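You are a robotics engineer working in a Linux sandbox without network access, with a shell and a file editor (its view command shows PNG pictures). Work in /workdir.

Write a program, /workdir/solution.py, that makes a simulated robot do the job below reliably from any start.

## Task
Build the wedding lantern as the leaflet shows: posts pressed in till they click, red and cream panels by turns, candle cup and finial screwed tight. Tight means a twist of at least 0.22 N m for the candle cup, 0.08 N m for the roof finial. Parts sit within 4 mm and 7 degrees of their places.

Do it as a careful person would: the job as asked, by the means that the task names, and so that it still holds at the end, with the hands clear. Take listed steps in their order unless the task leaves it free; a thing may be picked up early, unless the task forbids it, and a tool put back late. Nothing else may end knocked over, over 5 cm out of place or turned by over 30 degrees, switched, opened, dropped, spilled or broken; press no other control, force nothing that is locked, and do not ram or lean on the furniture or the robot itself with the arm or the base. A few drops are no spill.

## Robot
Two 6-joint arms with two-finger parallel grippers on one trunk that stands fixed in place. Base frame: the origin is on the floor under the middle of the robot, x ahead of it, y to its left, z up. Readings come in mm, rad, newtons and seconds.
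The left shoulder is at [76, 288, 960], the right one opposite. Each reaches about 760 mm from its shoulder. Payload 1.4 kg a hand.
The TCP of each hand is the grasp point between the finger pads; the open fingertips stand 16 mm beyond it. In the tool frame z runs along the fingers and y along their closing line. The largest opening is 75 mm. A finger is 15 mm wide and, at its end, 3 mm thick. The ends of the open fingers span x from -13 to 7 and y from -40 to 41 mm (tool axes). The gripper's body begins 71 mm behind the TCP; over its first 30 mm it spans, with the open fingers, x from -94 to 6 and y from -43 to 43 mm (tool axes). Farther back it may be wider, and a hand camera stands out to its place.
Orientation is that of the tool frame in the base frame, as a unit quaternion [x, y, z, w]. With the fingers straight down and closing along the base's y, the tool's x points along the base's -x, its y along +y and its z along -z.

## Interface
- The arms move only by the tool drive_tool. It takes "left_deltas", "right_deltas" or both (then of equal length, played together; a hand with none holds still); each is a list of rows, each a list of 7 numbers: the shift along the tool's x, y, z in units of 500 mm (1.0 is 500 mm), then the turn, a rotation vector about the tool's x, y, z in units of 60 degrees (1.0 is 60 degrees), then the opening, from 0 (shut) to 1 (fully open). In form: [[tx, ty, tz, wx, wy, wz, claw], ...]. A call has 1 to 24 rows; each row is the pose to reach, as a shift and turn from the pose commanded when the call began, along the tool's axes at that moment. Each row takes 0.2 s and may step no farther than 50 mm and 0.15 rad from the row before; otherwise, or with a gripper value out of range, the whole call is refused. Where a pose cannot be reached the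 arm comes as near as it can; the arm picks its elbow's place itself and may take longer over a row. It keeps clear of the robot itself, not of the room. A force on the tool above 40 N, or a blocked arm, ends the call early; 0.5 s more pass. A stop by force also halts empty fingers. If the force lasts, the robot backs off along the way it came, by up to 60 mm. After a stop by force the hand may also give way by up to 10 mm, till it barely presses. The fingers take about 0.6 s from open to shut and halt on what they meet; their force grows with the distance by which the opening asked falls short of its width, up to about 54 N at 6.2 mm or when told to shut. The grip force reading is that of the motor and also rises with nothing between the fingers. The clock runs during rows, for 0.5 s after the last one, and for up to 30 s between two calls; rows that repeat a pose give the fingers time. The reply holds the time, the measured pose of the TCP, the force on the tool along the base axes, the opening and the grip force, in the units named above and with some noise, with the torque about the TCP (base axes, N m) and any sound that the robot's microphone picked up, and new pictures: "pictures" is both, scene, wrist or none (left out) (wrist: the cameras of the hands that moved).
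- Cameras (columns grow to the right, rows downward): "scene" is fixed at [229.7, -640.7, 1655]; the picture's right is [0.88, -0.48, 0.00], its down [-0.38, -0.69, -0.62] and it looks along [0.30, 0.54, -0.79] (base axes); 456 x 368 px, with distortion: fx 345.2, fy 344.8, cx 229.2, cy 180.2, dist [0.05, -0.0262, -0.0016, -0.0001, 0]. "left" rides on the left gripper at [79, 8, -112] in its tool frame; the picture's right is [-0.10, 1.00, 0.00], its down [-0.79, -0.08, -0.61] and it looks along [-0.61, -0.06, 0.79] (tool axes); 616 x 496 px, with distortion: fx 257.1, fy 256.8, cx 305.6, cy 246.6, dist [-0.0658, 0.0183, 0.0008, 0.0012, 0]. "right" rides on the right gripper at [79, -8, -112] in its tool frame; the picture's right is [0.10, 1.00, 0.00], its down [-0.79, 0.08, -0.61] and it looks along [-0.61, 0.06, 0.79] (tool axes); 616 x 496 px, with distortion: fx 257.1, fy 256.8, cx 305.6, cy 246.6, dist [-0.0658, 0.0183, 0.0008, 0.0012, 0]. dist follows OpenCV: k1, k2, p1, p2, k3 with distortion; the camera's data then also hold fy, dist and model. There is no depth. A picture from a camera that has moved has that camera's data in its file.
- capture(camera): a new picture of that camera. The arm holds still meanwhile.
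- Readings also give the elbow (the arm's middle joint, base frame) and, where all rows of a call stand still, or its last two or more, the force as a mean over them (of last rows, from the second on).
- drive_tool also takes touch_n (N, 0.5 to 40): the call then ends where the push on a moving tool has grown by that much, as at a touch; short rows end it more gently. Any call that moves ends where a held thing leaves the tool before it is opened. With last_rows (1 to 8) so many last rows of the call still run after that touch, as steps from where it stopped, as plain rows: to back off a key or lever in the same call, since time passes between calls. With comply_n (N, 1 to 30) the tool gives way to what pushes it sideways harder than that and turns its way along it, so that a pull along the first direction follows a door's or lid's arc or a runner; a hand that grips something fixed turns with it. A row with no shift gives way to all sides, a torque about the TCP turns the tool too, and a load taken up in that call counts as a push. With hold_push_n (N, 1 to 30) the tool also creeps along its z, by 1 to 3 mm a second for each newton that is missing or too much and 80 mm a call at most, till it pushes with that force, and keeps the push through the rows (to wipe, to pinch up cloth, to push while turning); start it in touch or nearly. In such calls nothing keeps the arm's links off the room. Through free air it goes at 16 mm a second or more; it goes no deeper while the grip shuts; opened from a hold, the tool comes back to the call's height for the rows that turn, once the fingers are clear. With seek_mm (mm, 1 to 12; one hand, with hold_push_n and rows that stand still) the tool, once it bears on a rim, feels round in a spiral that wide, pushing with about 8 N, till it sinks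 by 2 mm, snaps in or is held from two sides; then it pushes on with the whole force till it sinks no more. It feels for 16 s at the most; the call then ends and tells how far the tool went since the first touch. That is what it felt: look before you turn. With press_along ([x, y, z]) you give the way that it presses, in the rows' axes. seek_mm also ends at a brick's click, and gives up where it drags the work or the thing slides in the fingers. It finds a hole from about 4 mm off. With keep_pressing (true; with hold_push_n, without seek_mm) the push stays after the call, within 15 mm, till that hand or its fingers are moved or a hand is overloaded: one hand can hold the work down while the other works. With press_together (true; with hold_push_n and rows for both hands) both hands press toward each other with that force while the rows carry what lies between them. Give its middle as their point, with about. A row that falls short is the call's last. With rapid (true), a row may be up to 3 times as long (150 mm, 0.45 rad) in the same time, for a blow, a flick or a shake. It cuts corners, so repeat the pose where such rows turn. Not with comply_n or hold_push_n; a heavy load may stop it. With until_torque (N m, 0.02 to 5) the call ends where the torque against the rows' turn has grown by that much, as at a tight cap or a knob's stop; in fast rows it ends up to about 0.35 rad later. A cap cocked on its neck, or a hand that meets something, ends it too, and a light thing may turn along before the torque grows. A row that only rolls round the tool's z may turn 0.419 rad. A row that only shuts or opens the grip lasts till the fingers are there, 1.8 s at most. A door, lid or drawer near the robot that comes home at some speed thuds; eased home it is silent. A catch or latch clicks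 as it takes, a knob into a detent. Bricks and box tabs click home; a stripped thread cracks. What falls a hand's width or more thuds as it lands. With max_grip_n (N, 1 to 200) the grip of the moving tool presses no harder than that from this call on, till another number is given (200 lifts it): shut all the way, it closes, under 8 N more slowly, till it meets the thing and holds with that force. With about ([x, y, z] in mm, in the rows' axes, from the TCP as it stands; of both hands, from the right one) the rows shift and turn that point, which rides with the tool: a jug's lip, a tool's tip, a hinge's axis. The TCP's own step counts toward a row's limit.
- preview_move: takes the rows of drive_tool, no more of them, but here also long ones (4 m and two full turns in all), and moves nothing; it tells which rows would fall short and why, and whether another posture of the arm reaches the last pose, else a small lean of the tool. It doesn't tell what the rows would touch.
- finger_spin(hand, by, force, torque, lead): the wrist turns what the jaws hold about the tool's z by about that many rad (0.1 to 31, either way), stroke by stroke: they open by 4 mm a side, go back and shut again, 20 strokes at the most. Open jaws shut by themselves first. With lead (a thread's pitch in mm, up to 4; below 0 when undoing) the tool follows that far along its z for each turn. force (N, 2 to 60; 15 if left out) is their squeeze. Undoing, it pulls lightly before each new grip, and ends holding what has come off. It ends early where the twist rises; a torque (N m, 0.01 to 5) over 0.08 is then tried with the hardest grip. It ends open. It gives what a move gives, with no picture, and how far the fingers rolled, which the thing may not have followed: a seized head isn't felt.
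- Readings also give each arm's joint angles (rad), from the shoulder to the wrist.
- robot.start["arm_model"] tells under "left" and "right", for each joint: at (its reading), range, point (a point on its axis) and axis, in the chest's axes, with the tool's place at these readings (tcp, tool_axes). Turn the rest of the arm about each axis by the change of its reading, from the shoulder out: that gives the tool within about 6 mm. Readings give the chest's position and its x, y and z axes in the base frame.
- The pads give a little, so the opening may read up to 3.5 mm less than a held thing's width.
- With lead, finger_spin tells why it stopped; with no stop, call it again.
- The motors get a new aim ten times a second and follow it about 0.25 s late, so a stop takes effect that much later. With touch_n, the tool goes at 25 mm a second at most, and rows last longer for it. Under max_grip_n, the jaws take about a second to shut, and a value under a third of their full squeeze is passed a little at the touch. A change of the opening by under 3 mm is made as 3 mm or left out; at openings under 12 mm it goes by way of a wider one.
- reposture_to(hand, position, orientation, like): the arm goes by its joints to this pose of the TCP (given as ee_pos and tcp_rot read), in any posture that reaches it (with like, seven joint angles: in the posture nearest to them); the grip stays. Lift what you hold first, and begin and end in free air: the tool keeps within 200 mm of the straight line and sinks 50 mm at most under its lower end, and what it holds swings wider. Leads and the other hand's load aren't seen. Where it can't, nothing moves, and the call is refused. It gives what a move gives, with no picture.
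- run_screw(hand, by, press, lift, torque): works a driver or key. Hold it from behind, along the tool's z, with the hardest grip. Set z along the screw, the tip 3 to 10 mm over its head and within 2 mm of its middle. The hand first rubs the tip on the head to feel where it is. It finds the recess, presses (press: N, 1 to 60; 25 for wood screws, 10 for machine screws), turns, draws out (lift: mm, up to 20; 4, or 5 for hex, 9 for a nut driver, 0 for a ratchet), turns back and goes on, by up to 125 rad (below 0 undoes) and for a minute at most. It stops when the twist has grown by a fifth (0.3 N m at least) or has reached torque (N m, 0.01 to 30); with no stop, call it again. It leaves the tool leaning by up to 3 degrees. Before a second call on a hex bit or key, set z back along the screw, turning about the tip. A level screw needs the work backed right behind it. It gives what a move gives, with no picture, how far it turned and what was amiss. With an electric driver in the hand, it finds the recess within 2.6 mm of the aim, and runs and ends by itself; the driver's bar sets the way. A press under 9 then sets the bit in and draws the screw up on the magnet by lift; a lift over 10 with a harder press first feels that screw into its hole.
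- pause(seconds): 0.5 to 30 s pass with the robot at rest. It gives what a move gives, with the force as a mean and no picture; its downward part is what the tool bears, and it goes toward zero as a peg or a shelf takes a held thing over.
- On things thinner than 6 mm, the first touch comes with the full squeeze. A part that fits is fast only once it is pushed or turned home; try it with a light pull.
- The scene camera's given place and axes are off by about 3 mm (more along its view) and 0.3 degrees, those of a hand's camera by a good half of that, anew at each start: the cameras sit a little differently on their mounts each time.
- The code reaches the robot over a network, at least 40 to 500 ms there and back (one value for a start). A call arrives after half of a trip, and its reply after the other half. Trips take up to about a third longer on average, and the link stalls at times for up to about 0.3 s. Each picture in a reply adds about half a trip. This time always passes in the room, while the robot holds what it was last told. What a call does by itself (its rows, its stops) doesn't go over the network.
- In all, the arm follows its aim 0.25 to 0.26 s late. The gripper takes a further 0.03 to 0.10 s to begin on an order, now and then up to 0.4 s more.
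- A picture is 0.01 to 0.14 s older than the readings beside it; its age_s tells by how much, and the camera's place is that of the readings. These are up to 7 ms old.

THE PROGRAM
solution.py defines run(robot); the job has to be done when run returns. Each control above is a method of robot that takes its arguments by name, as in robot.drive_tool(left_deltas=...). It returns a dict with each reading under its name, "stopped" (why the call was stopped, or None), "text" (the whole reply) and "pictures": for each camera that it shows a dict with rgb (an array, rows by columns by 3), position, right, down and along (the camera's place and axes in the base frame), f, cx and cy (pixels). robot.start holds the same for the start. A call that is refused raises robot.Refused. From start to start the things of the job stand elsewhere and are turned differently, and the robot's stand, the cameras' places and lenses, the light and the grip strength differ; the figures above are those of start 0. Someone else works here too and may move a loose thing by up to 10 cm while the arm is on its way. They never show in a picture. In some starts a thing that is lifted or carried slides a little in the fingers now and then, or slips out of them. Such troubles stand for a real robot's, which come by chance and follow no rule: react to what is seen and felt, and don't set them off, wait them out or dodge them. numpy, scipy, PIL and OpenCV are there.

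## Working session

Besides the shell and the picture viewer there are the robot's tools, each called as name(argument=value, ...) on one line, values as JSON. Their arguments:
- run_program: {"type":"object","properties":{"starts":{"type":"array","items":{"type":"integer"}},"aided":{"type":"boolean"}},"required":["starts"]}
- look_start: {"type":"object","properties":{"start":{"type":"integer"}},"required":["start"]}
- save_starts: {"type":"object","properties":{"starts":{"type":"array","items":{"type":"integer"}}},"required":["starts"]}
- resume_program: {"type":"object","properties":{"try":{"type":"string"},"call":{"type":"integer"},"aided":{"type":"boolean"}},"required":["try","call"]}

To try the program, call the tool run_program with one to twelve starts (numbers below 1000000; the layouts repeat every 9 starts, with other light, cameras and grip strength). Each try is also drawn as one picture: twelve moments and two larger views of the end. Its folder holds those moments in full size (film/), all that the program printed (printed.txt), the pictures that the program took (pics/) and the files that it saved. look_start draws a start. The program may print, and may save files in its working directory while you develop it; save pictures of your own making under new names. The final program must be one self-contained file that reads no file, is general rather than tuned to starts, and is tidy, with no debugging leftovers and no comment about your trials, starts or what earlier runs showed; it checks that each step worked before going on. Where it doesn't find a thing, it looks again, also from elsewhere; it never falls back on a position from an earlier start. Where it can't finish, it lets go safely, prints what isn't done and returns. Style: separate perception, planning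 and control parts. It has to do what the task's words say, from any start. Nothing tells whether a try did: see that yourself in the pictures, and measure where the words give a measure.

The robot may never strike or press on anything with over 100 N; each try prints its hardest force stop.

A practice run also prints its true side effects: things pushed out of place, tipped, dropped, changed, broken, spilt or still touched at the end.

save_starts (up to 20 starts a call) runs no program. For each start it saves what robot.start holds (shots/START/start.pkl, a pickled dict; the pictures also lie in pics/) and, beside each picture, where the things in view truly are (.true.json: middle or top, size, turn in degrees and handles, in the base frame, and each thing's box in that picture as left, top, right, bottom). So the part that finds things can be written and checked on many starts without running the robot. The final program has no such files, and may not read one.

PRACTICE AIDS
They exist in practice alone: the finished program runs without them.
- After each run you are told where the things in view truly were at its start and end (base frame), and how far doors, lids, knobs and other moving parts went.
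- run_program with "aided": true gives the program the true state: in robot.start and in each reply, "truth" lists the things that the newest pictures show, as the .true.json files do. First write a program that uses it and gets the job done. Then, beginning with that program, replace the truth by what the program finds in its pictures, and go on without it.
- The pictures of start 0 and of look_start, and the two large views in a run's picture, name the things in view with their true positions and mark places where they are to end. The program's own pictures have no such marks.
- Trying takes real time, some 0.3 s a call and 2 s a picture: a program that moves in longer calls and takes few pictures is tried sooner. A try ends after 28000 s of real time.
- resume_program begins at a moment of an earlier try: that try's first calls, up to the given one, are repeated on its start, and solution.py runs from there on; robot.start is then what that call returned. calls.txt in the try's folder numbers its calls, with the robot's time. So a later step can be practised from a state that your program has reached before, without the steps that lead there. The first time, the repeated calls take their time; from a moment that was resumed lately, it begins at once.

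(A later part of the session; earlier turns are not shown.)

```bash
cd /workdir; cat src/c_belief.py src/d_vision.py
```

```text
# ======================================================================================
# Perception: what is believed about the robot and the parts
# ======================================================================================

def spread(tilt, yaw, across, up):
    """Standard deviations of a twist; the angles are given in degrees."""
    return np.array([tilt * DEG, tilt * DEG, yaw * DEG, across, across, up])


class Belief:
    """The joint covariance of all frames."""

    def __init__(self):
        self.frames, self.covariance = [], np.zeros((0, 0))

    def add(self, frame, deviations):
        self.frames.append(frame)
        start = len(self.covariance)
        self.covariance = block_diag(self.covariance, np.diag(np.square(deviations)))
        return np.arange(start, len(self.covariance))

    def shift(self, step):
        for frame in self.frames:
            frame.shift(step[frame.slots])

    def means(self):
        return [frame.mean.copy() for frame in self.frames]

    def restore(self, means):
        for frame, mean in zip(self.frames, means):
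            frame.mean = mean.copy()

    @contextlib.contextmanager
    def on_trial(self):
        """Whatever is learnt inside this block is forgotten after it."""
        means, covariance = self.means(), self.covariance.copy()
        yield
        self.restore(means)
        self.covariance = covariance

    def gain(self, jacobian, information, noise):
        """The Kalman gain for a measurement given by its information, blurred by a noise."""
        cross = self.covariance @ jacobian.T
        return cross @ np.linalg.inv(np.eye(len(noise)) + information @ (jacobian @ cross + noise))

    def sharpen(self, jacobian, information, noise):
        change = self.gain(jacobian, information, noise) @ information @ jacobian @ self.covariance
        self.covariance -= (change + change.T) / 2

    def measure(self, jacobian, residual, deviations):
        """Takes in a direct measurement."""
        information, noise = np.diag(1 / np.square(deviations)), np.zeros((len(residual),) * 2)
        self.shift(self.gain(jacobian, information, noise) @ information @ residual)
        self.sharpen(jacobian, information, noise)


class Frame:
    """A frame with an uncertain pose in its parent, or in the room where it has none."""

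    def __init__(self, belief, parent, mean, deviations):
        self.belief, self.parent, self.mean = belief, parent, mean
        self.slots = belief.add(self, deviations)

    @property
    def pose(self):
        return self.parent.pose @ self.mean if self.parent else self.mean

    @property
    def place(self):
        return self.pose[:3, 3]

    def parent_twist(self):
        return self.parent.twist() if self.parent else np.zeros((6, len(self.belief.covariance)))

    def twist(self):
        """How this frame moves in the room with each of the belief's unknowns."""
        result = self.parent_twist()
        result[:, self.slots] += adjoint(self.pose)
        return result

    def twist_against(self, other):
        """How this frame moves against another one, in its own axes."""
        return adjoint(inverse(self.pose)) @ (self.twist() - other.twist())

    def shift(self, step):
        self.mean = self.mean @ pose(turn(step[:3]), step[3:])

    def rides_on(self, other):
        return self is other or (self.parent is not None and self.parent.rides_on(other))

    def loosen(self, deviations, about=np.eye(4)):
        """Allows for an unseen small motion, given in the axes of a pose in this frame."""
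        root = adjoint(about) * deviations
        self.belief.covariance[np.ix_(self.slots, self.slots)] += root @ root.T

    def put(self, parent, mean, deviations):
        """Forgets the old pose."""
        self.parent, self.mean = parent, mean
        self.belief.covariance[self.slots] = self.belief.covariance[:, self.slots] = 0
        self.loosen(deviations)

    def attach(self, parent):
        """Lets the frame ride on another parent from now on, without moving it."""
        where, before = self.pose, self.twist()
        self.parent, self.mean = parent, inverse(parent.pose) @ where if parent else where
        change = np.eye(len(self.belief.covariance))
        change[self.slots] = adjoint(inverse(where)) @ (before - self.parent_twist())
        self.belief.covariance = change @ self.belief.covariance @ change.T


class Arm(Frame):
    """The true tool frame of an arm.

    Its unknowns are the joints' offsets, their sag under gravity, a part of the joints' error
    that changes as they move, shifts at the shoulder and at the tool, and the play of the first
    joint: half its width, and where in it the arm now lies.
    """

    OFFSET, SAG, DRIFT, BASE, TIP = slice(0, 6), slice(6, 12), slice(12, 18), slice(18, 21), slice(21, 24)
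    PLAY, SLACK = 24, 25
    DRIFT_SIZE = np.array([0.08, 0.15, 0.2, 0.3, 0.25, 0.25]) * DEG

    def __init__(self, belief, trunk, side):
        deviations = np.r_[np.array([1, 2, 2, 3, 2, 2]) * DEG, np.array([0, 1, 1, 1, 0.5, 0.5]) * DEG,
                           self.DRIFT_SIZE, [2.0] * 3, [1.0] * 3, 0.04 * DEG, 0.15 * DEG]
        super().__init__(belief, trunk, np.r_[np.zeros(24), 0.19 * DEG, 0], deviations)
        self.side, self.reading, self.angles, self.width = side, None, None, FULL_OPENING
        self.motor = None                   # the last angle of the first joint's motor
        self.cached = None, None

    def read(self, reply):
        side = self.side
        self.reading = pose(Rotation.from_quat(reply[f"{side}_tcp_rot"]).as_matrix(), reply[f"{side}_ee_pos"])
        angles = joint_angles(side, self.reading)
        rough = np.delete(reply[f"{side}_joint angles"], 2)
        if angles is None or np.abs(angles - rough).max() > 0.02:
            angles = rough
        if self.angles is not None:
            travel = np.abs(angles - self.angles)
            self.drift(np.exp(-travel / 0.6 - travel.max() / 3), min(travel.max() * 10, 0.08))
            self.take_up_play(angles[0])
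        self.angles, self.motor, self.width = angles, angles[0], reply[f"{side}_width"]
        self.cached = None, None

    def take_up_play(self, motor):
        """Follows the first joint's motor, which drags the arm along only at the ends of the play.

        After a long step the arm coasts on, to anywhere in the play.
        """
        step, self.motor = motor - self.motor, motor
        play, slack, covariance = self.slots[self.PLAY], self.slots[self.SLACK], self.belief.covariance
        self.mean[self.SLACK] -= step
        if abs(step) > DEG:
            self.mean[self.SLACK] = covariance[slack] = covariance[:, slack] = 0
            covariance[slack, slack] = self.mean[self.PLAY] ** 2
        elif abs(self.mean[self.SLACK]) > abs(self.mean[self.PLAY]) + 0.05 * DEG:
            sign = np.sign(self.mean[self.SLACK])
            self.mean[self.SLACK] = sign * self.mean[self.PLAY]
            covariance[slack] = sign * covariance[play]
            covariance[:, slack] = sign * covariance[:, play]
        covariance[slack, slack] += min(abs(step), 0.05 * DEG) ** 2

    def drift(self, kept, jitter):
        slots, covariance = self.slots[self.DRIFT], self.belief.covariance
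        self.mean[self.DRIFT] *= kept
        covariance[slots] *= kept[:, None]
        covariance[:, slots] *= kept
        covariance[slots, slots] += (1 - kept ** 2 + jitter) * self.DRIFT_SIZE ** 2

    def allow_for_contact(self):
        """An arm that bears on something bends more than its motors tell."""
        slots = self.slots[self.DRIFT]
        self.belief.covariance[slots, slots] += (3 * self.DRIFT_SIZE) ** 2

    def shift(self, step):
        self.mean = self.mean + step

    def gravity(self, angles):
        """The hand's weight as a torque on each joint, in units of a 300 mm lever."""
        frames, axes = joint_frames(self.side, angles)
        levers = apply(frames[-1], (-44, 0, -110)) - frames[:6, :3, 3]
        return (np.cross(levers, -Z) * axes).sum(1) / 300

    def joint_error(self, angles):
        error = self.mean[self.OFFSET] + self.mean[self.SAG] * self.gravity(angles) + self.mean[self.DRIFT]
        error[0] += self.mean[self.SLACK]
        return error

    def chain(self, angles):
        """The true frames and axes of the joints, on the trunk, at these readings."""
        frames, axes = joint_frames(self.side, angles + self.joint_error(angles))
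        frames[:, :3, 3] += self.mean[self.BASE]
        frames[-1] = frames[-1] @ level(*self.mean[self.TIP])
        return frames, axes

    def present_chain(self):
        if self.cached[0] != self.mean.tobytes():
            frames, axes = self.chain(self.angles)
            frames[-1] = frames[-1] @ inverse(tool_pose(self.side, self.angles)) @ self.reading
            self.cached = self.mean.tobytes(), (frames, axes, self.gravity(self.angles))
        return self.cached[1]

    @property
    def pose(self):
        return self.parent.pose @ self.present_chain()[0][-1]

    def twist(self):
        frames, axes, gravity = self.present_chain()
        joints = np.c_[axes, np.cross(frames[:6, :3, 3], axes)].T
        own = np.c_[joints, joints * gravity, joints, np.eye(6)[:, 3:], adjoint(frames[-1])[:, 3:],
                    np.zeros(6), joints[:, 0]]
        result = self.parent.twist()
        result[:, self.slots] += adjoint(self.parent.pose) @ own
        return result

    def angles_for(self, target):
        """The joint readings at which the tool truly has this pose, or None."""
        local = shifted(inverse(self.parent.pose) @ target @ level(*-self.mean[self.TIP]), -self.mean[self.BASE])
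        true = joint_angles(self.side, local)
        if true is None:
            return None
        angles = true - self.joint_error(true - self.mean[self.OFFSET])
        step = angles[0] - self.angles[0]
        if abs(step) > 0.03 * DEG:
            angles[0] += self.mean[self.SLACK] + np.sign(step) * abs(self.mean[self.PLAY]) * (abs(step) < DEG)
        return angles

    def bodies(self, angles=None, width=None):
        """The gripper, its camera and the links as pairs of shape and pose."""
        frames = self.parent.pose @ (self.present_chain() if angles is None else self.chain(angles))[0]
        gripper = gripper_shape(round(self.width if width is None else width))
        links = [(shape, frames[joint]) for joint, shape in LINK_SHAPES.items()]
        return [(gripper, frames[-1]), (CAMERA_SHAPE, frames[-1])] + links


class Thing(Frame):
    """A part of the lantern, or the rack. It counts only once it has been found."""

    def __init__(self, belief, name, shape):
        super().__init__(belief, None, np.eye(4), np.zeros(6))
        self.name, self.shape, self.found = name, shape, False

    @property
    def root(self):
        """The lowest thing of those that this one stands on."""
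        return self.parent.root if isinstance(self.parent, Thing) else self


def camera_pose(picture):
    axes = np.array([picture["right"], picture["down"], picture["along"]], float).T
    return pose(Rotation.from_matrix(axes).as_matrix(), picture["position"])


class World:
    """The arms, the cameras and the parts."""

    def __init__(self, start):
        belief = self.belief = Belief()
        trunk = Frame(belief, None, np.eye(4), spread(0.5, 0.3, 5, 3))
        self.arms = {side: Arm(belief, trunk, side) for side in SIDES}
        self.read(start)
        self.cameras = {"scene": Frame(belief, None, camera_pose(start["pictures"]["scene"]), spread(0.3, 0.3, 3, 5))}
        for side, arm in self.arms.items():
            mount = inverse(arm.reading) @ camera_pose(start["pictures"][side])
            self.cameras[side] = Frame(belief, arm, mount, spread(0.25, 0.25, 1.3, 1.8))
        self.things = []
        self.rack, self.foot = self.add("rack", rack_shape()), self.add("foot", foot_shape())
        self.deck, self.roof = self.add("deck", deck_shape()), self.add("roof", roof_shape())
        self.crown, self.cup = self.add("crown", crown_shape()), self.add("candle cup", cup_shape())
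        self.candle, self.finial = self.add("candle", candle_shape()), self.add("finial", finial_shape())
        self.loose = list(self.things)
        self.posts = [self.add(f"post {index + 1}", post_shape()) for index in range(6)]
        self.panels = [self.add(f"{name} panel {index + 1}", panel_shape(colour))
                       for name, colour in (("red", "red"), ("cream", "white")) for index in range(3)]
        for index, (post, panel) in enumerate(zip(self.posts, self.panels)):
            post.put(self.rack, post_in_rack(index), spread(0.4, 0, 0.4, 0.2))
            panel.put(self.rack, panel_in_rack(index), spread(0.4, 0.4, 0.4, 0.2))

    def add(self, name, shape):
        self.things.append(Thing(self.belief, name, shape))
        return self.things[-1]

    def read(self, reply):
        for arm in self.arms.values():
            arm.read(reply)

    def known(self):
        return [thing for thing in self.things if thing.found]

    def load_of(self, carrier):
        """The carrier, if it is a part, and all that rides on it."""
        return [thing for thing in self.things if thing.rides_on(carrier)]


# ======================================================================================
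# Perception: pictures
# ======================================================================================

# Brightness, red over green and green over blue, as logarithms against the table's colour:
# their means, then their spreads.
COLOURS = {
    "table": ((-0.08, 0.0, 0.0), (0.22, 0.04, 0.04)),
    "grey": ((-0.85, 0.17, 0.14), (0.25, 0.045, 0.045)),
    "dark wood": ((-0.90, 0.44, 0.18), (0.32, 0.085, 0.06)),
    "light wood": ((-0.25, 0.36, 0.45), (0.30, 0.06, 0.08)),
    "brass": ((-0.45, 0.42, 1.05), (0.40, 0.11, 0.25)),
    "red": ((-0.70, 1.00, 0.24), (0.35, 0.20, 0.14)),
    "white": ((-0.10, 0.23, 0.27), (0.25, 0.05, 0.05)),
}


class View:
    """A picture with the belief about the camera that took it."""

    def __init__(self, world, name, picture):
        self.world, self.name, self.camera = world, name, world.cameras[name]
        self.rgb = np.asarray(picture["rgb"], np.float32)
        self.focal = np.array([picture["f"], picture.get("fy", picture["f"])])
        self.centre = np.array([picture["cx"], picture["cy"]])
        self.distortion = np.array(picture.get("dist", np.zeros(5)), float)
        self.smooth = cv2.GaussianBlur(self.rgb, (0, 0), 0.7)
        self.linear = cv2.GaussianBlur((self.rgb / 255) ** 2.2, (0, 0), 0.7)

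    def pixels(self, points):
        """Where points of the room fall in the picture; far outside it if behind the camera."""
        local = apply(inverse(self.camera.pose), points)
        depth = np.maximum(local[..., 2], 1e-3)
        x, y = np.clip(local[..., 0] / depth, -3, 3), np.clip(local[..., 1] / depth, -3, 3)
        k1, k2, p1, p2, _ = self.distortion
< truncated lines 330-389 >
...an) / size) ** 2).sum(-1) / 8) ** 2)
                for name, (mean, size) in COLOURS.items()}

    def colour_at(self, colour, points):
        pixels = self.pixels(points)
        inside = self.inside(pixels, 0)
        column, row = np.moveaxis(np.where(inside[..., None], np.round(pixels), 0).astype(int), -1, 0)
        return np.where(inside, self.colour_maps[colour][row, column], 0.3)

    def edges_near(self, pixels, normals, dark, reach):
        """The offsets and strengths of the three clearest edges across each of these pixels."""
        steps = np.arange(-reach - 1, reach + 1.01, 0.5)
        tangents = np.c_[-normals[:, 1], normals[:, 0]]
        grid = ((pixels + np.multiply.outer([-1, 0, 1], tangents))[:, :, None]
                + steps[:, None] * normals[:, None]).astype(np.float32).reshape(-1, len(steps), 2)

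        def slopes(image):
            profile = cv2.remap(image, grid, None, cv2.INTER_CUBIC, borderMode=cv2.BORDER_REPLICATE)
            profile = profile.reshape(3, len(pixels), len(steps), 3).mean(0)
            return profile[:, 2:] - profile[:, :-2]

        slope = slopes(self.smooth)
        contrast, light = np.linalg.norm(slope, axis=2), np.linalg.norm(slopes(self.linear), axis=2)
        before, at, after = light[:, :-2], light[:, 1:-1], light[:, 2:]
        peaks = (at >= after) & (at > before) & (dark[:, None] * slope.sum(2)[:, 1:-1] <= 0)
        strengths = peaks * contrast[:, 1:-1]
        offsets = steps[2:-2] + 0.25 * (before - after) / np.minimum(before - 2 * at + after, -1e-9)
        best = np.argsort(-strengths, axis=1)[:, :3]
        return np.take_along_axis(offsets * peaks, best, 1), np.take_along_axis(strengths, best, 1)


class Outline:
    """The visible edge points of a thing in a view, and the picture's edges near them."""

    def __init__(self, view, thing):
        self.view, self.thing = view, thing
        rows = thing.shape.outline(apply(inverse(thing.pose), view.camera.place))
        rows = rows[view.unhidden(apply(thing.pose, rows[:, :3]), thing)]
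        self.points, self.ways, self.dark, self.faint = rows[:, :3], rows[:, 3:6], rows[:, 6], rows[:, 7] > 0
        self.aim()

    def __len__(self):
        return len(self.points)

    def project(self, change=np.eye(4)):
        return self.view.pixels(apply(self.thing.pose @ change, self.points))

    def aim(self):
        """Takes the pixels, normals and pixel motions per twist at the believed pose."""
        self.pixels = self.project()
        tangents = unit(self.view.pixels(apply(self.thing.pose, self.points + 0.3 * self.ways)) - self.pixels)
        self.normals = np.c_[tangents[:, 1], -tangents[:, 0]]
        changes = [pose(turn(axis * 1e-3)) for axis in np.eye(3)] + [level(*axis * 1e-3) for axis in np.eye(3)]
        self.motion = np.stack([(self.project(change) - self.pixels) * 1e3 for change in changes], -1)
        self.jacobian = np.einsum("ki,kij->kj", self.normals, self.motion)

    def bins(self):
        return np.round(np.arctan2(self.normals[:, 1], self.normals[:, 0]) * 12 / np.pi).astype(int) % 12

    def support(self, pixels):
        return self.view.support(pixels, self.bins())

    def search(self, reach):
        self.aim()
        self.offsets, self.strengths = self.view.edges_near(self.pixels, self.normals, self.dark, reach)

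    def misses(self):
        return self.offsets - ((self.project() - self.pixels) * self.normals).sum(1)[:, None]

    def equations(self, tolerance):
        """The normal equations for the thing's twist; edges beyond the tolerance hardly count."""
        misses = self.misses()
        weights = (np.minimum(self.strengths / 12, 1) ** 2) / (1 + (misses / tolerance) ** 2) ** 2
        best = weights.argmax(1)[:, None]
        miss, weight = np.take_along_axis(misses, best, 1)[:, 0], np.take_along_axis(weights, best, 1)[:, 0]
        weighted = self.jacobian.T * weight / 0.45 ** 2
        swelling = (self.jacobian[:, 3:] * self.points) @ self.thing.shape.thin
        weighted -= np.outer(weighted @ swelling, swelling * weight) / (swelling ** 2 @ weight + 30)
        return weighted @ self.jacobian, weighted @ miss

    def agreement(self):
        """The share of the edge points that the picture bears out."""
        met = ((np.abs(self.misses()) < 0.9) & (self.strengths > 3.5)).any(1)
        return met.sum() / max((met | ~self.faint).sum(), 1)


class EdgeFit:
    """An iterated Kalman update from outlines, which can be kept or undone."""

    MODEL_NOISE = np.square(spread(0.12, 0.12, 0.12, 0.15))

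    def __init__(self, belief):
        self.belief, self.prior, self.step, self.last = belief, belief.means(), np.zeros(len(belief.covariance)), None

    def improve(self, outlines, tolerances):
        link = np.vstack([outline.thing.twist_against(outline.view.camera) for outline in outlines])
        noise = np.diag(np.tile(self.MODEL_NOISE, len(outlines)))
        for tolerance in tolerances:
            matrices, vectors = zip(*(outline.equations(tolerance) for outline in outlines))
            self.last = link, block_diag(*matrices), noise
            self.step = self.belief.gain(*self.last) @ (np.concatenate(vectors) + self.last[1] @ link @ self.step)
            self.belief.restore(self.prior)
            self.belief.shift(self.step)

    def keep(self):
        self.belief.sharpen(*self.last)

    def undo(self):
        self.belief.restore(self.prior)


def colour_share(view, thing, instead=None):
    """How well the picture shows a thing's own colours, or another one instead, where it is believed."""
    shares = []
    for colour, points in thing.shape.spots:
        if colour != "table":
            points = apply(thing.pose, points)
            shares += list(view.colour_at(instead or colour, points[view.unhidden(points, ignored=[thing])]))
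    return np.mean(shares) if shares else 0.0


def match_coarsely(outlines):
    """Takes as edges the outlines' best match when moved as one, by sampling what the belief allows."""
    view, first = outlines[0].view, outlines[0].thing
    link = first.twist_against(view.camera)
    variances, root = np.linalg.eigh(link @ first.belief.covariance @ link.T)
    root *= np.sqrt(np.abs(variances))
    motions = [outline.motion @ adjoint(inverse(outline.thing.pose) @ first.pose) @ root for outline in outlines]
    every = sum(map(len, outlines)) // 250 + 1
    motion = np.vstack(motions)[::every].astype(np.float32)
    pixels = np.vstack([outline.pixels for outline in outlines])[::every].astype(np.float32)
    bins = np.concatenate([outline.bins() for outline in outlines])[::every]
    _, sizes, ways = np.linalg.svd(motion.reshape(-1, 6) / np.sqrt(len(motion)), full_matrices=False)
    if np.linalg.norm(sizes) < 1:
        return False
    random = np.random.default_rng(0)
    count = int(np.clip(40 * np.prod(np.maximum(sizes, 1)), 1500, 30000))
    samples = np.r_[np.zeros((1, 6)), random.normal(size=(count, 6)) * np.where(sizes > 1, 1.5, 0.5)]
    for scatter in (1.6, 0.8, 0.4, 0):
        moves = ((samples @ ways).astype(np.float32) @ motion.reshape(-1, 6).T).reshape(len(samples), -1, 2)
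        scores = view.support(pixels + moves, bins) * (1 - 0.008 * (samples ** 2).sum(1))
        best = samples[np.argsort(-scores)[:40]]
        samples = np.r_[best, np.repeat(best, 25, 0) + random.normal(size=(1000, 6)) * scatter / np.maximum(sizes, 1.5)]
    for outline, own in zip(outlines, motions):
        outline.offsets = (own @ (best[0] @ ways) * outline.normals).sum(1)[:, None]
        outline.strengths = np.full_like(outline.offsets, 3.0)
    return True


def track(view, things):
    """Fits the edges of things that stand on one another: True for the seen, False for the missed, None for the hidden."""
    def visible():
        outlines = [Outline(view, thing) for thing in things]
        outlines = [outline for outline in outlines if len(outline) >= 10]
        return outlines if sum(map(len, outlines)) >= 14 else []

    fit, outlines, seen = EdgeFit(view.world.belief), visible(), dict.fromkeys(things)
    if outlines and match_coarsely(outlines):
        fit.improve(outlines, (1e3, 1e3))
        outlines = visible()
    for reach, tolerances in ((4, (3, 2, 1.5)), (3, (1.5, 1, 0.8)), (2, (0.8,))) if outlines else ():
        for outline in outlines:
            outline.search(reach)
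        fit.improve(outlines, tolerances)
    for outline in outlines:
        seen[outline.thing] = bool(outline.agreement() >= 0.5 and colour_share(view, outline.thing, "table") < 0.4)
    good = [outline for outline in outlines if seen[outline.thing]]
    if sum(map(len, good)) <= sum(map(len, outlines)) / 2:
        fit.undo()
        return {thing: verdict and False for thing, verdict in seen.items()}
    fit.improve(good, (0.7,))
    fit.keep()
    return seen


def follow_slip(view, thing):
    """Puts a held thing where the picture shows it best, if it has swung or slid between the pads."""
    outline, pads = Outline(view, thing), thing.parent.pose @ level(*PAD)
    if len(outline) < 14:
        return
    points = apply(inverse(pads) @ thing.pose, outline.points)
    step = 0.8 / np.linalg.norm(points, axis=1).max()
    swings = np.arange(-round(0.4 / step), round(0.4 / step) + 1) * step
    slides = box(range(-6, 7, 2), [0], range(-16, 7))
    ways = np.array([np.cross(pads[:3, 1], Z), pads[:3, 1], Z])
    costs = 2 + (slides[:, 0] / 3) ** 2 + (slides[:, 2] / 10) ** 2
    best, found = outline.support(outline.pixels), None
    for swing in swings:
        swung = pads @ pose(turn(Y * swing))
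        scores = outline.support(view.pixels(apply(swung, points) + (slides @ ways)[:, None]))
        scores -= (costs + (swing / 0.25) ** 2) * len(outline) / 70
        if scores.max() > best:
            best, found = scores.max(), shifted(swung, slides[scores.argmax()] @ ways)
    if found is not None:
        thing.mean = inverse(thing.parent.pose) @ found @ inverse(pads) @ thing.pose
        thing.loosen(np.array([0.2 * DEG, 1.5 * step, 0.2 * DEG, 1.2, 0.1, 1.0]), inverse(thing.mean) @ level(*PAD))


def observe(view, first=()):
    """Updates the belief from all that a view shows, and tells for each thing whether it was seen."""
    world, groups, seen = view.world, {}, {}
    things = [thing for thing in world.known() if view.name == "scene" or view.scale(thing.root.place) > 0.55]
    things.sort(key=lambda thing: (thing not in first, -thing.root.shape.radius * view.scale(thing.root.place)))
    for thing in things:
        if not (thing is world.foot and world.deck.parent is thing):
            groups.setdefault(thing.root, []).append(thing)
    for group in groups.values():
        seen.update(track(view, group))
    return seen


def candidates(view, thing, around, reach):
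    """The upright poses on the table at which a view best shows a thing's colours and edges."""
    shape = thing.shape
    step = np.clip(shape.radius / 10, 3, 9)
    xs, ys = (np.arange(around[axis] - reach[axis], around[axis] + reach[axis], step) for axis in (0, 1))
    places = np.stack(np.meshgrid(xs, ys, [TABLE_Z], indexing="ij"), -1).reshape(-1, 3)
    free = view.inside(view.pixels(places + shape.middle), 0)
    for other in view.world.known():
        if not other.rides_on(thing) and other.parent is None:
            local = apply(inverse(other.pose), places + Z * 3)
            for planes in other.shape.solids:
                free &= (local @ planes[:, :3].T + planes[:, 3]).max(1) > 6
    scores, yaws = np.zeros(len(places)), np.zeros(len(places))
    for yaw in np.arange(0, shape.period, 5 * DEG) if shape.period > np.pi else [0.0]:
        own, table = [], []
        for colour, points in shape.spots:
            shares = view.colour_at(colour, places[free, None] + apply(level(yaw=yaw), points))
            (table if colour == "table" else own).append(shares)
        score = np.zeros(len(places))
        score[free] = np.hstack(own).mean(1) * (0.4 + 0.6 * np.hstack(table).mean(1))
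        yaws, scores = np.where(score > scores, yaw, yaws), np.maximum(score, scores)
    results = []
    while len(results) < 3 and scores.max() > 0.25:
        best = scores.argmax()
        results.append((scores[best], level(*places[best], yaws[best])))
        scores[np.linalg.norm(places - places[best], axis=1) < shape.radius] = 0
    return results


def detect(view, thing, around=(620, 0), reach=(300, 620)):
    """Looks for a thing that stands somewhere on the table, and takes it into the belief."""
    before = thing.belief.means(), thing.belief.covariance.copy(), thing.parent
    for _, guess in candidates(view, thing, around, reach):
        thing.put(None, guess, spread(0.1, 3 if thing.shape.period else 0, 8, 0.2))
        if 0 < thing.shape.period < np.pi:
            thing.mean = max((guess @ level(yaw=yaw) for yaw in np.arange(0, thing.shape.period, 4 * DEG)),
                             key=lambda turned: edge_support(view, thing, turned))
        camera = adjoint(inverse(guess)) @ view.camera.twist()
        thing.belief.covariance = carry_along(thing, camera, view.camera.place)
        if track(view, [thing])[thing] and colour_share(view, thing) > 0.65:
            for rider in view.world.load_of(thing):
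                rider.found = True
            return True
        thing.belief.restore(before[0])
        thing.belief.covariance, thing.parent = before[1].copy(), before[2]
    return False


def carry_along(thing, camera_twist, eye):
    """The covariance in which a thing placed by one view slides on the table as that view errs."""
    ray = apply(inverse(thing.pose), eye)
    change = np.eye(len(thing.belief.covariance))
    change[thing.slots[3:5]] += camera_twist[3:5] - np.outer(ray[:2] / ray[2], camera_twist[5])
    return change @ thing.belief.covariance @ change.T


def edge_support(view, thing, where):
    """How well the picture's edges match the thing near a pose, allowing for a small shift."""
    thing.mean = where
    outline = Outline(view, thing)
    if not len(outline):
        return 0.0
    shifts = box(range(-4, 5), range(-4, 5), [0])[:, None, :2] * max(1.0, 2 * view.scale(thing.place))
    return outline.support(outline.pixels + shifts).max() / len(outline)


class Table:
    """The table top as the scene camera shows it."""

    def __init__(self, view):
        xs, ys = np.arange(250, 1000, 5), np.arange(-700, 700, 5)
        places = box(xs, ys, [TABLE_Z])
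        bare = (view.colour_at("table", places) > 0.5).reshape(len(xs), len(ys)).astype(np.uint8)
        _, labels, stats, _ = cv2.connectedComponentsWithStats(cv2.morphologyEx(bare, cv2.MORPH_OPEN, np.ones((3, 3))))
        self.edges = ConvexHull(places[(labels == 1 + stats[1:, cv2.CC_STAT_AREA].argmax()).ravel(), :2]).equations
        self.places = places[self.margin(places) > 20]

    def margin(self, places):
        """How far places lie inside the table's edge."""
        return -(places[..., :2] @ self.edges[:, :2].T + self.edges[:, 2]).max(-1)
```

```bash
cd /workdir; sed -n 30,100p src/d_vision.py; cat src/e_planning.py
```

```text
    def pixels(self, points):
        """Where points of the room fall in the picture; far outside it if behind the camera."""
        local = apply(inverse(self.camera.pose), points)
        depth = np.maximum(local[..., 2], 1e-3)
        x, y = np.clip(local[..., 0] / depth, -3, 3), np.clip(local[..., 1] / depth, -3, 3)
        k1, k2, p1, p2, _ = self.distortion
        square = np.minimum(x * x + y * y, 3)
        gain = 1 + k1 * square + k2 * square ** 2
        bent = np.stack([x * gain + 2 * p1 * x * y + p2 * (square + 2 * x * x),
                         y * gain + p1 * (square + 2 * y * y) + 2 * p2 * x * y], -1)
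        return np.where(local[..., 2:] > 20, bent * self.focal + self.centre, -1e3)

    def inside(self, pixels, border=5):
        return ((pixels > border) & (pixels < np.array(self.rgb.shape[1::-1]) - 1 - border)).all(-1)

    def scale(self, place):
        """Pixels per millimetre at a place."""
        return self.focal[0] / np.linalg.norm(place - self.camera.place)

    def unhidden(self, points, owner=None, ignored=()):
        """Which points lie in the picture and behind neither the robot nor a known part."""
        eye, seen = self.camera.place, self.inside(self.pixels(points))
        screens = [(thing.shape, thing.pose, (-0.15, 0.3) if thing is owner else (0.7, 2.5))
                   for thing in self.world.things if (thing.found or thing is owner) and thing not in ignored]
        for side, arm in self.world.arms.items():
            own = side == self.name
            screens += [(shape, where, (1.0 if own else 4.0, 2.5)) for shape, where in arm.bodies()[:1 if own else None]]
        for shape, where, slack in screens:
            if seen.any():
                back = inverse(where)
                seen[seen] = ~shape.hides(apply(back, eye), apply(back, points[seen]), *slack)
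        return seen

    def edge_maps(self):
        """For twelve directions, how clear an edge with that normal each pixel shows."""
        blurred = cv2.GaussianBlur(self.smooth, (0, 0), 0.8)
        gx, gy = cv2.Sobel(blurred, -1, 1, 0, scale=1 / 8), cv2.Sobel(blurred, -1, 0, 1, scale=1 / 8)
        xx, xy, yy = (gx * gx).sum(2), (gx * gy).sum(2), (gy * gy).sum(2)
        maps = []
        for angle in np.arange(12) * np.pi / 12:
            cos, sin = np.float32(np.cos(angle)), np.float32(np.sin(angle))
            along = np.maximum(xx * cos * cos + 2 * xy * cos * sin + yy * sin * sin, 0)
            clear = np.maximum(np.sqrt(along) - 1.5 * np.sqrt(np.maximum(xx + yy - along, 0)), 0)
            maps.append(cv2.GaussianBlur(clear / (clear + 4), (0, 0), 1.0))
        return np.pad(np.array(maps)[:, 1:-1, 1:-1], ((0, 0), (1, 1), (1, 1)), constant_values=0.15)

    def support(self, pixels, bins):
        """How many clear edges of these directions the picture has, for each set of pixels."""
        _, height, width = self.edge_maps.shape
        column = np.clip(pixels[..., 0] + 0.5, 0, width - 1).astype(np.int32)
        row = np.clip(pixels[..., 1] + 0.5, 0, height - 1).astype(np.int32)
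        return self.edge_maps.ravel()[(bins * height + row) * width + column].sum(-1)

    def tones(self):
        """Each pixel's colour against that of the table, which is the commonest blue in view."""
        red, green, blue = np.moveaxis(np.log(self.smooth + 6), 2, 0)
        tones = np.stack([(red + green + blue) / 3, red - green, green - blue], -1)
        bluish = tones[(tones[..., 1] < -0.1) & (tones[..., 2] < -0.1) & (tones[..., 0] > 3.8)]
        return tones - (np.median(bluish, axis=0) if len(bluish) > 500 else np.array([4.95, -0.24, -0.22]))

    def colour_maps(self):
        """For each colour, how well each pixel shows it, from 0 to 1."""
        return {name: 1 / (1 + ((((self.tones - mean) / size) ** 2).sum(-1) / 8) ** 2)
                for name, (mean, size) in COLOURS.items()}

    def colour_at(self, colour, points):
        pixels = self.pixels(points)
        inside = self.inside(pixels, 0)
# ======================================================================================
# Planning
# ======================================================================================

class Stuck(Exception):
    """A step can't be done as things stand."""


def grip_pose(place, heading, pitch):
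    return hand_pose(place, heading, pitch) @ level(*-PAD)


def round_grips(height, period=0.0, pitches=range(5, 80, 5)):
    """Grips on an upright cylinder as (penalty, tool poses that the thing's symmetry makes alike)."""
    step = period or 10 * DEG
    return [(pitch / 40, [grip_pose(Z * height, first + heading, pitch * DEG)
                          for heading in np.arange(0, 2 * np.pi - 1e-6, step)])
            for pitch in pitches for first in np.arange(0, step - 1e-6, 10 * DEG)]


def panel_grips():
    groups = []
    for pitch, ahead, depth in itertools.product(range(-30, 50, 5), (0, 5, 10), (8, 14)):
        grip = grip_pose((0, ahead, PANEL_TOP - depth), np.pi / 2, pitch * DEG)
        groups.append((abs(pitch - 15) / 60 + ahead / 30 + (14 - depth) / 30, [grip, level(yaw=np.pi) @ grip]))
    return groups


def crown_grips():
    groups = []
    for pitch, way in itertools.product(range(10, 70, 5), (-1, 1)):
        grip = grip_pose((52, 0, 11), way * np.pi / 2, pitch * DEG)
        groups.append((pitch / 40, [level(yaw=(index + 0.5) * np.pi / 3) @ grip for index in range(6)]))
    return groups


def alike(shape, where):
    """The poses that the symmetry of a shape makes the same."""
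    return [where @ level(yaw=yaw) for yaw in np.arange(0, 2 * np.pi - 1e-6, shape.period or 10 * DEG)]


@dataclasses.dataclass
class Handling:
    """How a part is held and put in."""

    grips: list
    width: float                # of the part between the pads
    depth: float                # how far over its seat it first meets the lantern
    lift: float = 20.0          # how far it is raised straight out of where it waits
    slack: float = 0.6          # how near it has to be lined up
    rest: float = 2.0           # how far over its seat it may come to rest before it is pressed or screwed
    squeeze: float = 200.0
    spare: float = 16.0         # how much wider than the part the fingers open
    outside: float = 0.0        # how far outside its seat it is brought first

    @property
    def opening(self):
        return self.width + self.spare

    def mouth(self, seat):
        """Points round where the part goes in."""
        return apply(seat, ring(7, self.depth + 1, 8))


DECK = Handling(round_grips(DECK_TOP + 11, np.pi / 3), 32.4, STUD_TOP - FOOT_TOP, slack=1.0, spare=20)
CUP = Handling(round_grips(21), 40, 8, slack=0.8, rest=6.5)
CANDLE = Handling(round_grips(29), 31, CUP_TOP - CUP_FLOOR, rest=3, squeeze=20)
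POST = Handling(round_grips(96), 12.8, POST_FOOT, lift=22, slack=0.8, rest=9.7, spare=18)
PANEL = Handling(panel_grips(), 5, SLOT_DEPTH, lift=30, slack=0.5, rest=6, outside=18)
CROWN = Handling(crown_grips(), 24.2, POST_TOP - POST_SHOULDER, slack=0.8, rest=3)
ROOF = Handling(round_grips(48, np.pi / 3, range(5, 90, 5)), 26, 9, slack=0.8, rest=3, spare=20)
FINIAL = Handling(round_grips(11.5), 24, ROOF_STUD_TOP - ROOF_HUB_TOP, rest=7)


class Room:
    """What one arm, with all it carries, has to keep clear of."""

    def __init__(self, world, side, ignored=(), with_other_arm=True):
        self.arm, self.eye = world.arms[side], world.cameras[side].mean[:3, 3]
        carried = world.load_of(self.arm)
        self.load = [(thing.shape, inverse(self.arm.pose) @ thing.pose) for thing in carried if thing not in ignored]
        self.obstacles = []
        for thing in world.known():
            if thing not in carried and thing not in ignored:
                self.add(thing.shape, thing.pose)
        for other in world.arms.values():
            for shape, where in other.bodies() if with_other_arm and other is not self.arm else ():
                self.add(shape, where, 15.0)

    def add(self, shape, where, berth=0.0):
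        self.obstacles.append((shape, inverse(where), apply(where, shape.cloud), apply(where, shape.middle), berth))

    def gap(self, bodies, limit):
        """The least distance of these bodies from the obstacles and the table, up to a limit."""
        least = limit
        for shape, where in bodies:
            middle, cloud, back = apply(where, shape.middle), apply(where, shape.cloud), inverse(where)
            least = min(least, cloud[:, 2].min() - TABLE_Z)
            for other, other_back, other_cloud, other_middle, berth in self.obstacles:
                if math.dist(middle, other_middle) < shape.radius + other.radius + least + berth and least > -5:
                    least = min(other.distance(apply(other_back, cloud), least + berth),
                                shape.distance(apply(back, other_cloud), least + berth)) - berth
        return least

    def clearance(self, angles, width, limit=20.0, loaded=True):
        bodies = self.arm.bodies(angles, width)
        load = [(shape, bodies[0][1] @ held) for shape, held in self.load if loaded]
        return min(self.gap(bodies[:1] + load, limit), self.gap(bodies[1:], limit + 6) - 6)

    def strain(self, tool, rise):
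        """How awkward a tool pose and the one a rise above it are for the joints."""
        low, high = self.arm.angles_for(tool), self.arm.angles_for(shifted(tool, Z * rise))
        margin = min(joint_margin(low), joint_margin(high))
        if margin < 0.05:
            return np.inf
        return 6 * max(0.3 - margin, 0) + 2 * max(1.05 - high[2], 0) + 0.15 * low[5] ** 2 + 0.3 * (low[4] - np.pi / 2) ** 2

    def screened(self, tool, points):
        """The share of these points that the hand's camera can't see from a tool pose."""
        hidden = np.zeros(len(points), bool)
        for shape, back, *_ in self.obstacles:
            hidden |= shape.hides(apply(back @ tool, self.eye), apply(back, points), 2.0, 12.0)
        return hidden.mean()

    def best_pose(self, tools, width, rise, watched=None):
        """The easiest of these tool poses that is free and shows the watched points, as (cost, pose)."""
        best = np.inf, None
        for cost, index in sorted((self.strain(tool, rise), index) for index, tool in enumerate(tools)):
            if cost >= best[0]:
                break
            gap = min(self.clearance(self.arm.angles_for(shifted(tools[index], Z * up)), width, 8.0, loaded=False)
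                      for up in (0, rise / 2))
            cost += (8 - gap) ** 2 / 40
            if watched is not None:
                cost += 2 * self.screened(shifted(tools[index], Z * rise / 2), watched)
            if gap > 1 and cost < best[0]:
                best = cost, tools[index]
        return best

    def plain_view(self, tool, points):
        """A free pose near a tool pose at which these points, which ride on the tool, show against the table."""
        best = np.inf, tool
        for away, heading in [(0, 0), *itertools.product((20, 40, 60, 85), np.arange(12) * np.pi / 6)]:
            moved = shifted(tool, turn(Z * heading) @ X * away)
            eye, angles = apply(moved, self.eye), self.arm.angles_for(moved)
            rays = apply(moved, points) - eye
            cost = away + 200 * self.screened(moved, eye + rays * (TABLE_Z - eye[2]) / np.minimum(rays[:, 2:], -1))
            if cost < best[0] and joint_margin(angles) > 0.08 and self.clearance(angles, self.arm.width) > 9:
                best = cost, moved
        return best[1]

    def route(self, goal, width):
        """A free way to a posture, as a list of joint angles with straight lines between them."""
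        ends = [self.arm.angles, goal]
        if joint_margin(ends[1]) < 0:
            raise Stuck("a place is out of reach")
        if self.shortest_way(ends, width, 12.0):
            return ends
        nodes = ends + self.via_points([self.arm.pose, self.arm.bodies(goal)[0][1]])
        for berth in (12.0, 7.0, 3.5):
            way = self.shortest_way(nodes, width, berth)
            if way:
                return way
        raise Stuck("there is no free way for the arm")

    def shortest_way(self, nodes, width, berth):
        """A way from the first node to the second that keeps a berth, or less of it near its ends."""
        end_gaps = np.array([self.clearance(angles, width, berth) for angles in nodes[:2]])
        end_gaps = np.minimum(0.7 * end_gaps, end_gaps - 0.7)
        places = np.array([tool_pose(self.arm.side, angles)[:3, 3] for angles in nodes])
        turns = np.linalg.norm(np.array(nodes)[:, None] - nodes, axis=2)
        lengths = np.linalg.norm(places[:, None] - places, axis=2) + 100 * turns + 30

        def is_free(first, second):
            count = int(lengths[first, second] / 14) + 2
            for share in sorted(np.linspace(0, 1, count), key=lambda share: abs(share - 0.5)):
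                angles = nodes[first] + share * (nodes[second] - nodes[first])
                away = np.linalg.norm(tool_pose(self.arm.side, angles)[:3, 3] - places[:2], axis=1)
                if self.clearance(angles, width, berth + 1) < min(berth, (end_gaps + away * berth / 90).min()):
                    return False
            return True

        checked = set()
        while True:
            distances, before = dijkstra(lengths, indices=0, return_predecessors=True)
            if np.isinf(distances[1]):
                return None
            way = [1]
            while way[0] != 0:
                way.insert(0, before[way[0]])
            for leg in zip(way, way[1:]):
                if leg not in checked and not is_free(*leg):
                    lengths[leg] = lengths[leg[::-1]] = np.inf
                    break
                checked.add(leg)
            else:
                return [nodes[index] for index in way]

    def via_points(self, tools):
        """Postures above and short of these tool poses, pitched up as far as the reach asks."""
        nodes = []
        for tool, up, back in itertools.product(tools, (0, 30, 70, 120, 170), (0, 50, 120)):
            inward = -turn(Z * bearing(self.arm.side, tool[:3, 3])) @ X
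            for pitch in np.arange(0, 60, 8) * DEG if up or back else ():
                lifted = pose(turn(np.cross(Z, inward) * pitch) @ tool[:3, :3], tool[:3, 3] + Z * up + inward * back)
                angles = self.arm.angles_for(lifted)
                if joint_margin(angles) > 0.06:
                    nodes += [angles] if self.clearance(angles, self.arm.width) > 6 else []
                    break
        return nodes


def plan_transfer(world, thing, how, goal, sides=SIDES):
    """The arm and the grip, in the thing's frame, that best take it to a pose or one just like it."""
    best = np.inf, None, None
    for side in sides:
        room = Room(world, side, world.load_of(thing), with_other_arm=False)
        for penalty, group in sorted(how.grips, key=lambda grip: grip[0]):
            if penalty >= best[0]:
                break
            cost = penalty + room.best_pose([goal @ grip for grip in group], how.opening, 20, how.mouth(goal))[0]
            if cost < best[0]:
                taking, tool = room.best_pose([thing.pose @ grip for grip in group], how.opening, 30)
                if cost + taking < best[0]:
                    best = cost + taking, side, inverse(thing.pose) @ tool
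    return best[1:]


def plan_stroke(world, side, thing, height, width):
    """The longest clockwise row of grips round a screwed part, in the room, as (heading, pitch) pairs."""
    room, best = Room(world, side, [thing], with_other_arm=False), (0, [])
    place = thing.place + Z * height
    for pitch in np.arange(10, 65, 5) * DEG:
        run = []
        for heading in bearing(side, place) + np.arange(60, -61, -5) * DEG:
            angles = room.arm.angles_for(grip_pose(place, heading, pitch))
            run = run + [(heading, pitch)] if joint_margin(angles) > 0.12 and room.clearance(angles, width, 8.0) > 4 else []
            best = max(best, (len(run) - pitch / (8 * DEG), run))
    if len(best[1]) < 4:
        raise Stuck(f"there is no room to turn the {thing.name}")
    return best[1]


def gaps(places, things):
    """How far places on the table are from the nearest of these things, as seen from above."""
    result = np.full(len(places), 500.0)
    for thing in things:
        edges = ConvexHull(apply(thing.pose, thing.shape.cloud)[:, :2]).equations
        result = np.minimum(result, (places[:, :2] @ edges[:, :2].T + edges[:, 2]).max(1))
    return result


def reach(side, places):
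    return np.linalg.norm((places - SHOULDER[side])[..., :2], axis=-1)


def lack(amount, wanted):
    return np.maximum(wanted - amount, 0) ** 2


def plan_site(world, table):
    """Where the lantern has to stand for the right hand to reach all its slots, and the left its top."""
    places = table.places
    costs = (lack(-reach("right", places), -485) / 100
             + lack(-reach("left", places), -590) / 1500 + lack(table.margin(places), 85) / 100
             + lack(gaps(places, [world.rack]), 125) / 300 + np.linalg.norm(places - world.foot.place, axis=1) / 150)
    return places[costs.argmin()]


def corner_yaw(site):
    """The deck's turn at which a corner points at the right shoulder."""
    return bearing("right", site)


def distance_from_way(places, start, end):
    along = np.clip((places - start) @ (end - start) / max(math.dist(start, end) ** 2, 1), 0, 1)
    return np.linalg.norm(places - start - np.multiply.outer(along, end - start), axis=-1)


def plan_spots(world, table, thing, side, site):
    """Free places on the table, the best first, where a thing can wait for an arm."""
    places, size = table.places, thing.shape.radius
    others = [other for other in world.known() if other is not thing and other.parent is None]
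    costs = (reach(side, places) / 100 + np.linalg.norm(places - thing.place, axis=1) / 300
             + lack(table.margin(places), size + 45) / 60 + lack(gaps(places, others), size + 50) / 200
             + lack(gaps(places, [world.rack]), size + 110) / 1000
             + lack(np.linalg.norm(places - site, axis=1), size + 150) / 400
             + lack(distance_from_way(places, world.foot.place, site), size + 100) / 20)
    spots = []
    while len(spots) < 8:
        spots.append(places[costs.argmin()])
        costs[np.linalg.norm(places - spots[-1], axis=1) < 40] = np.inf
    return spots
```

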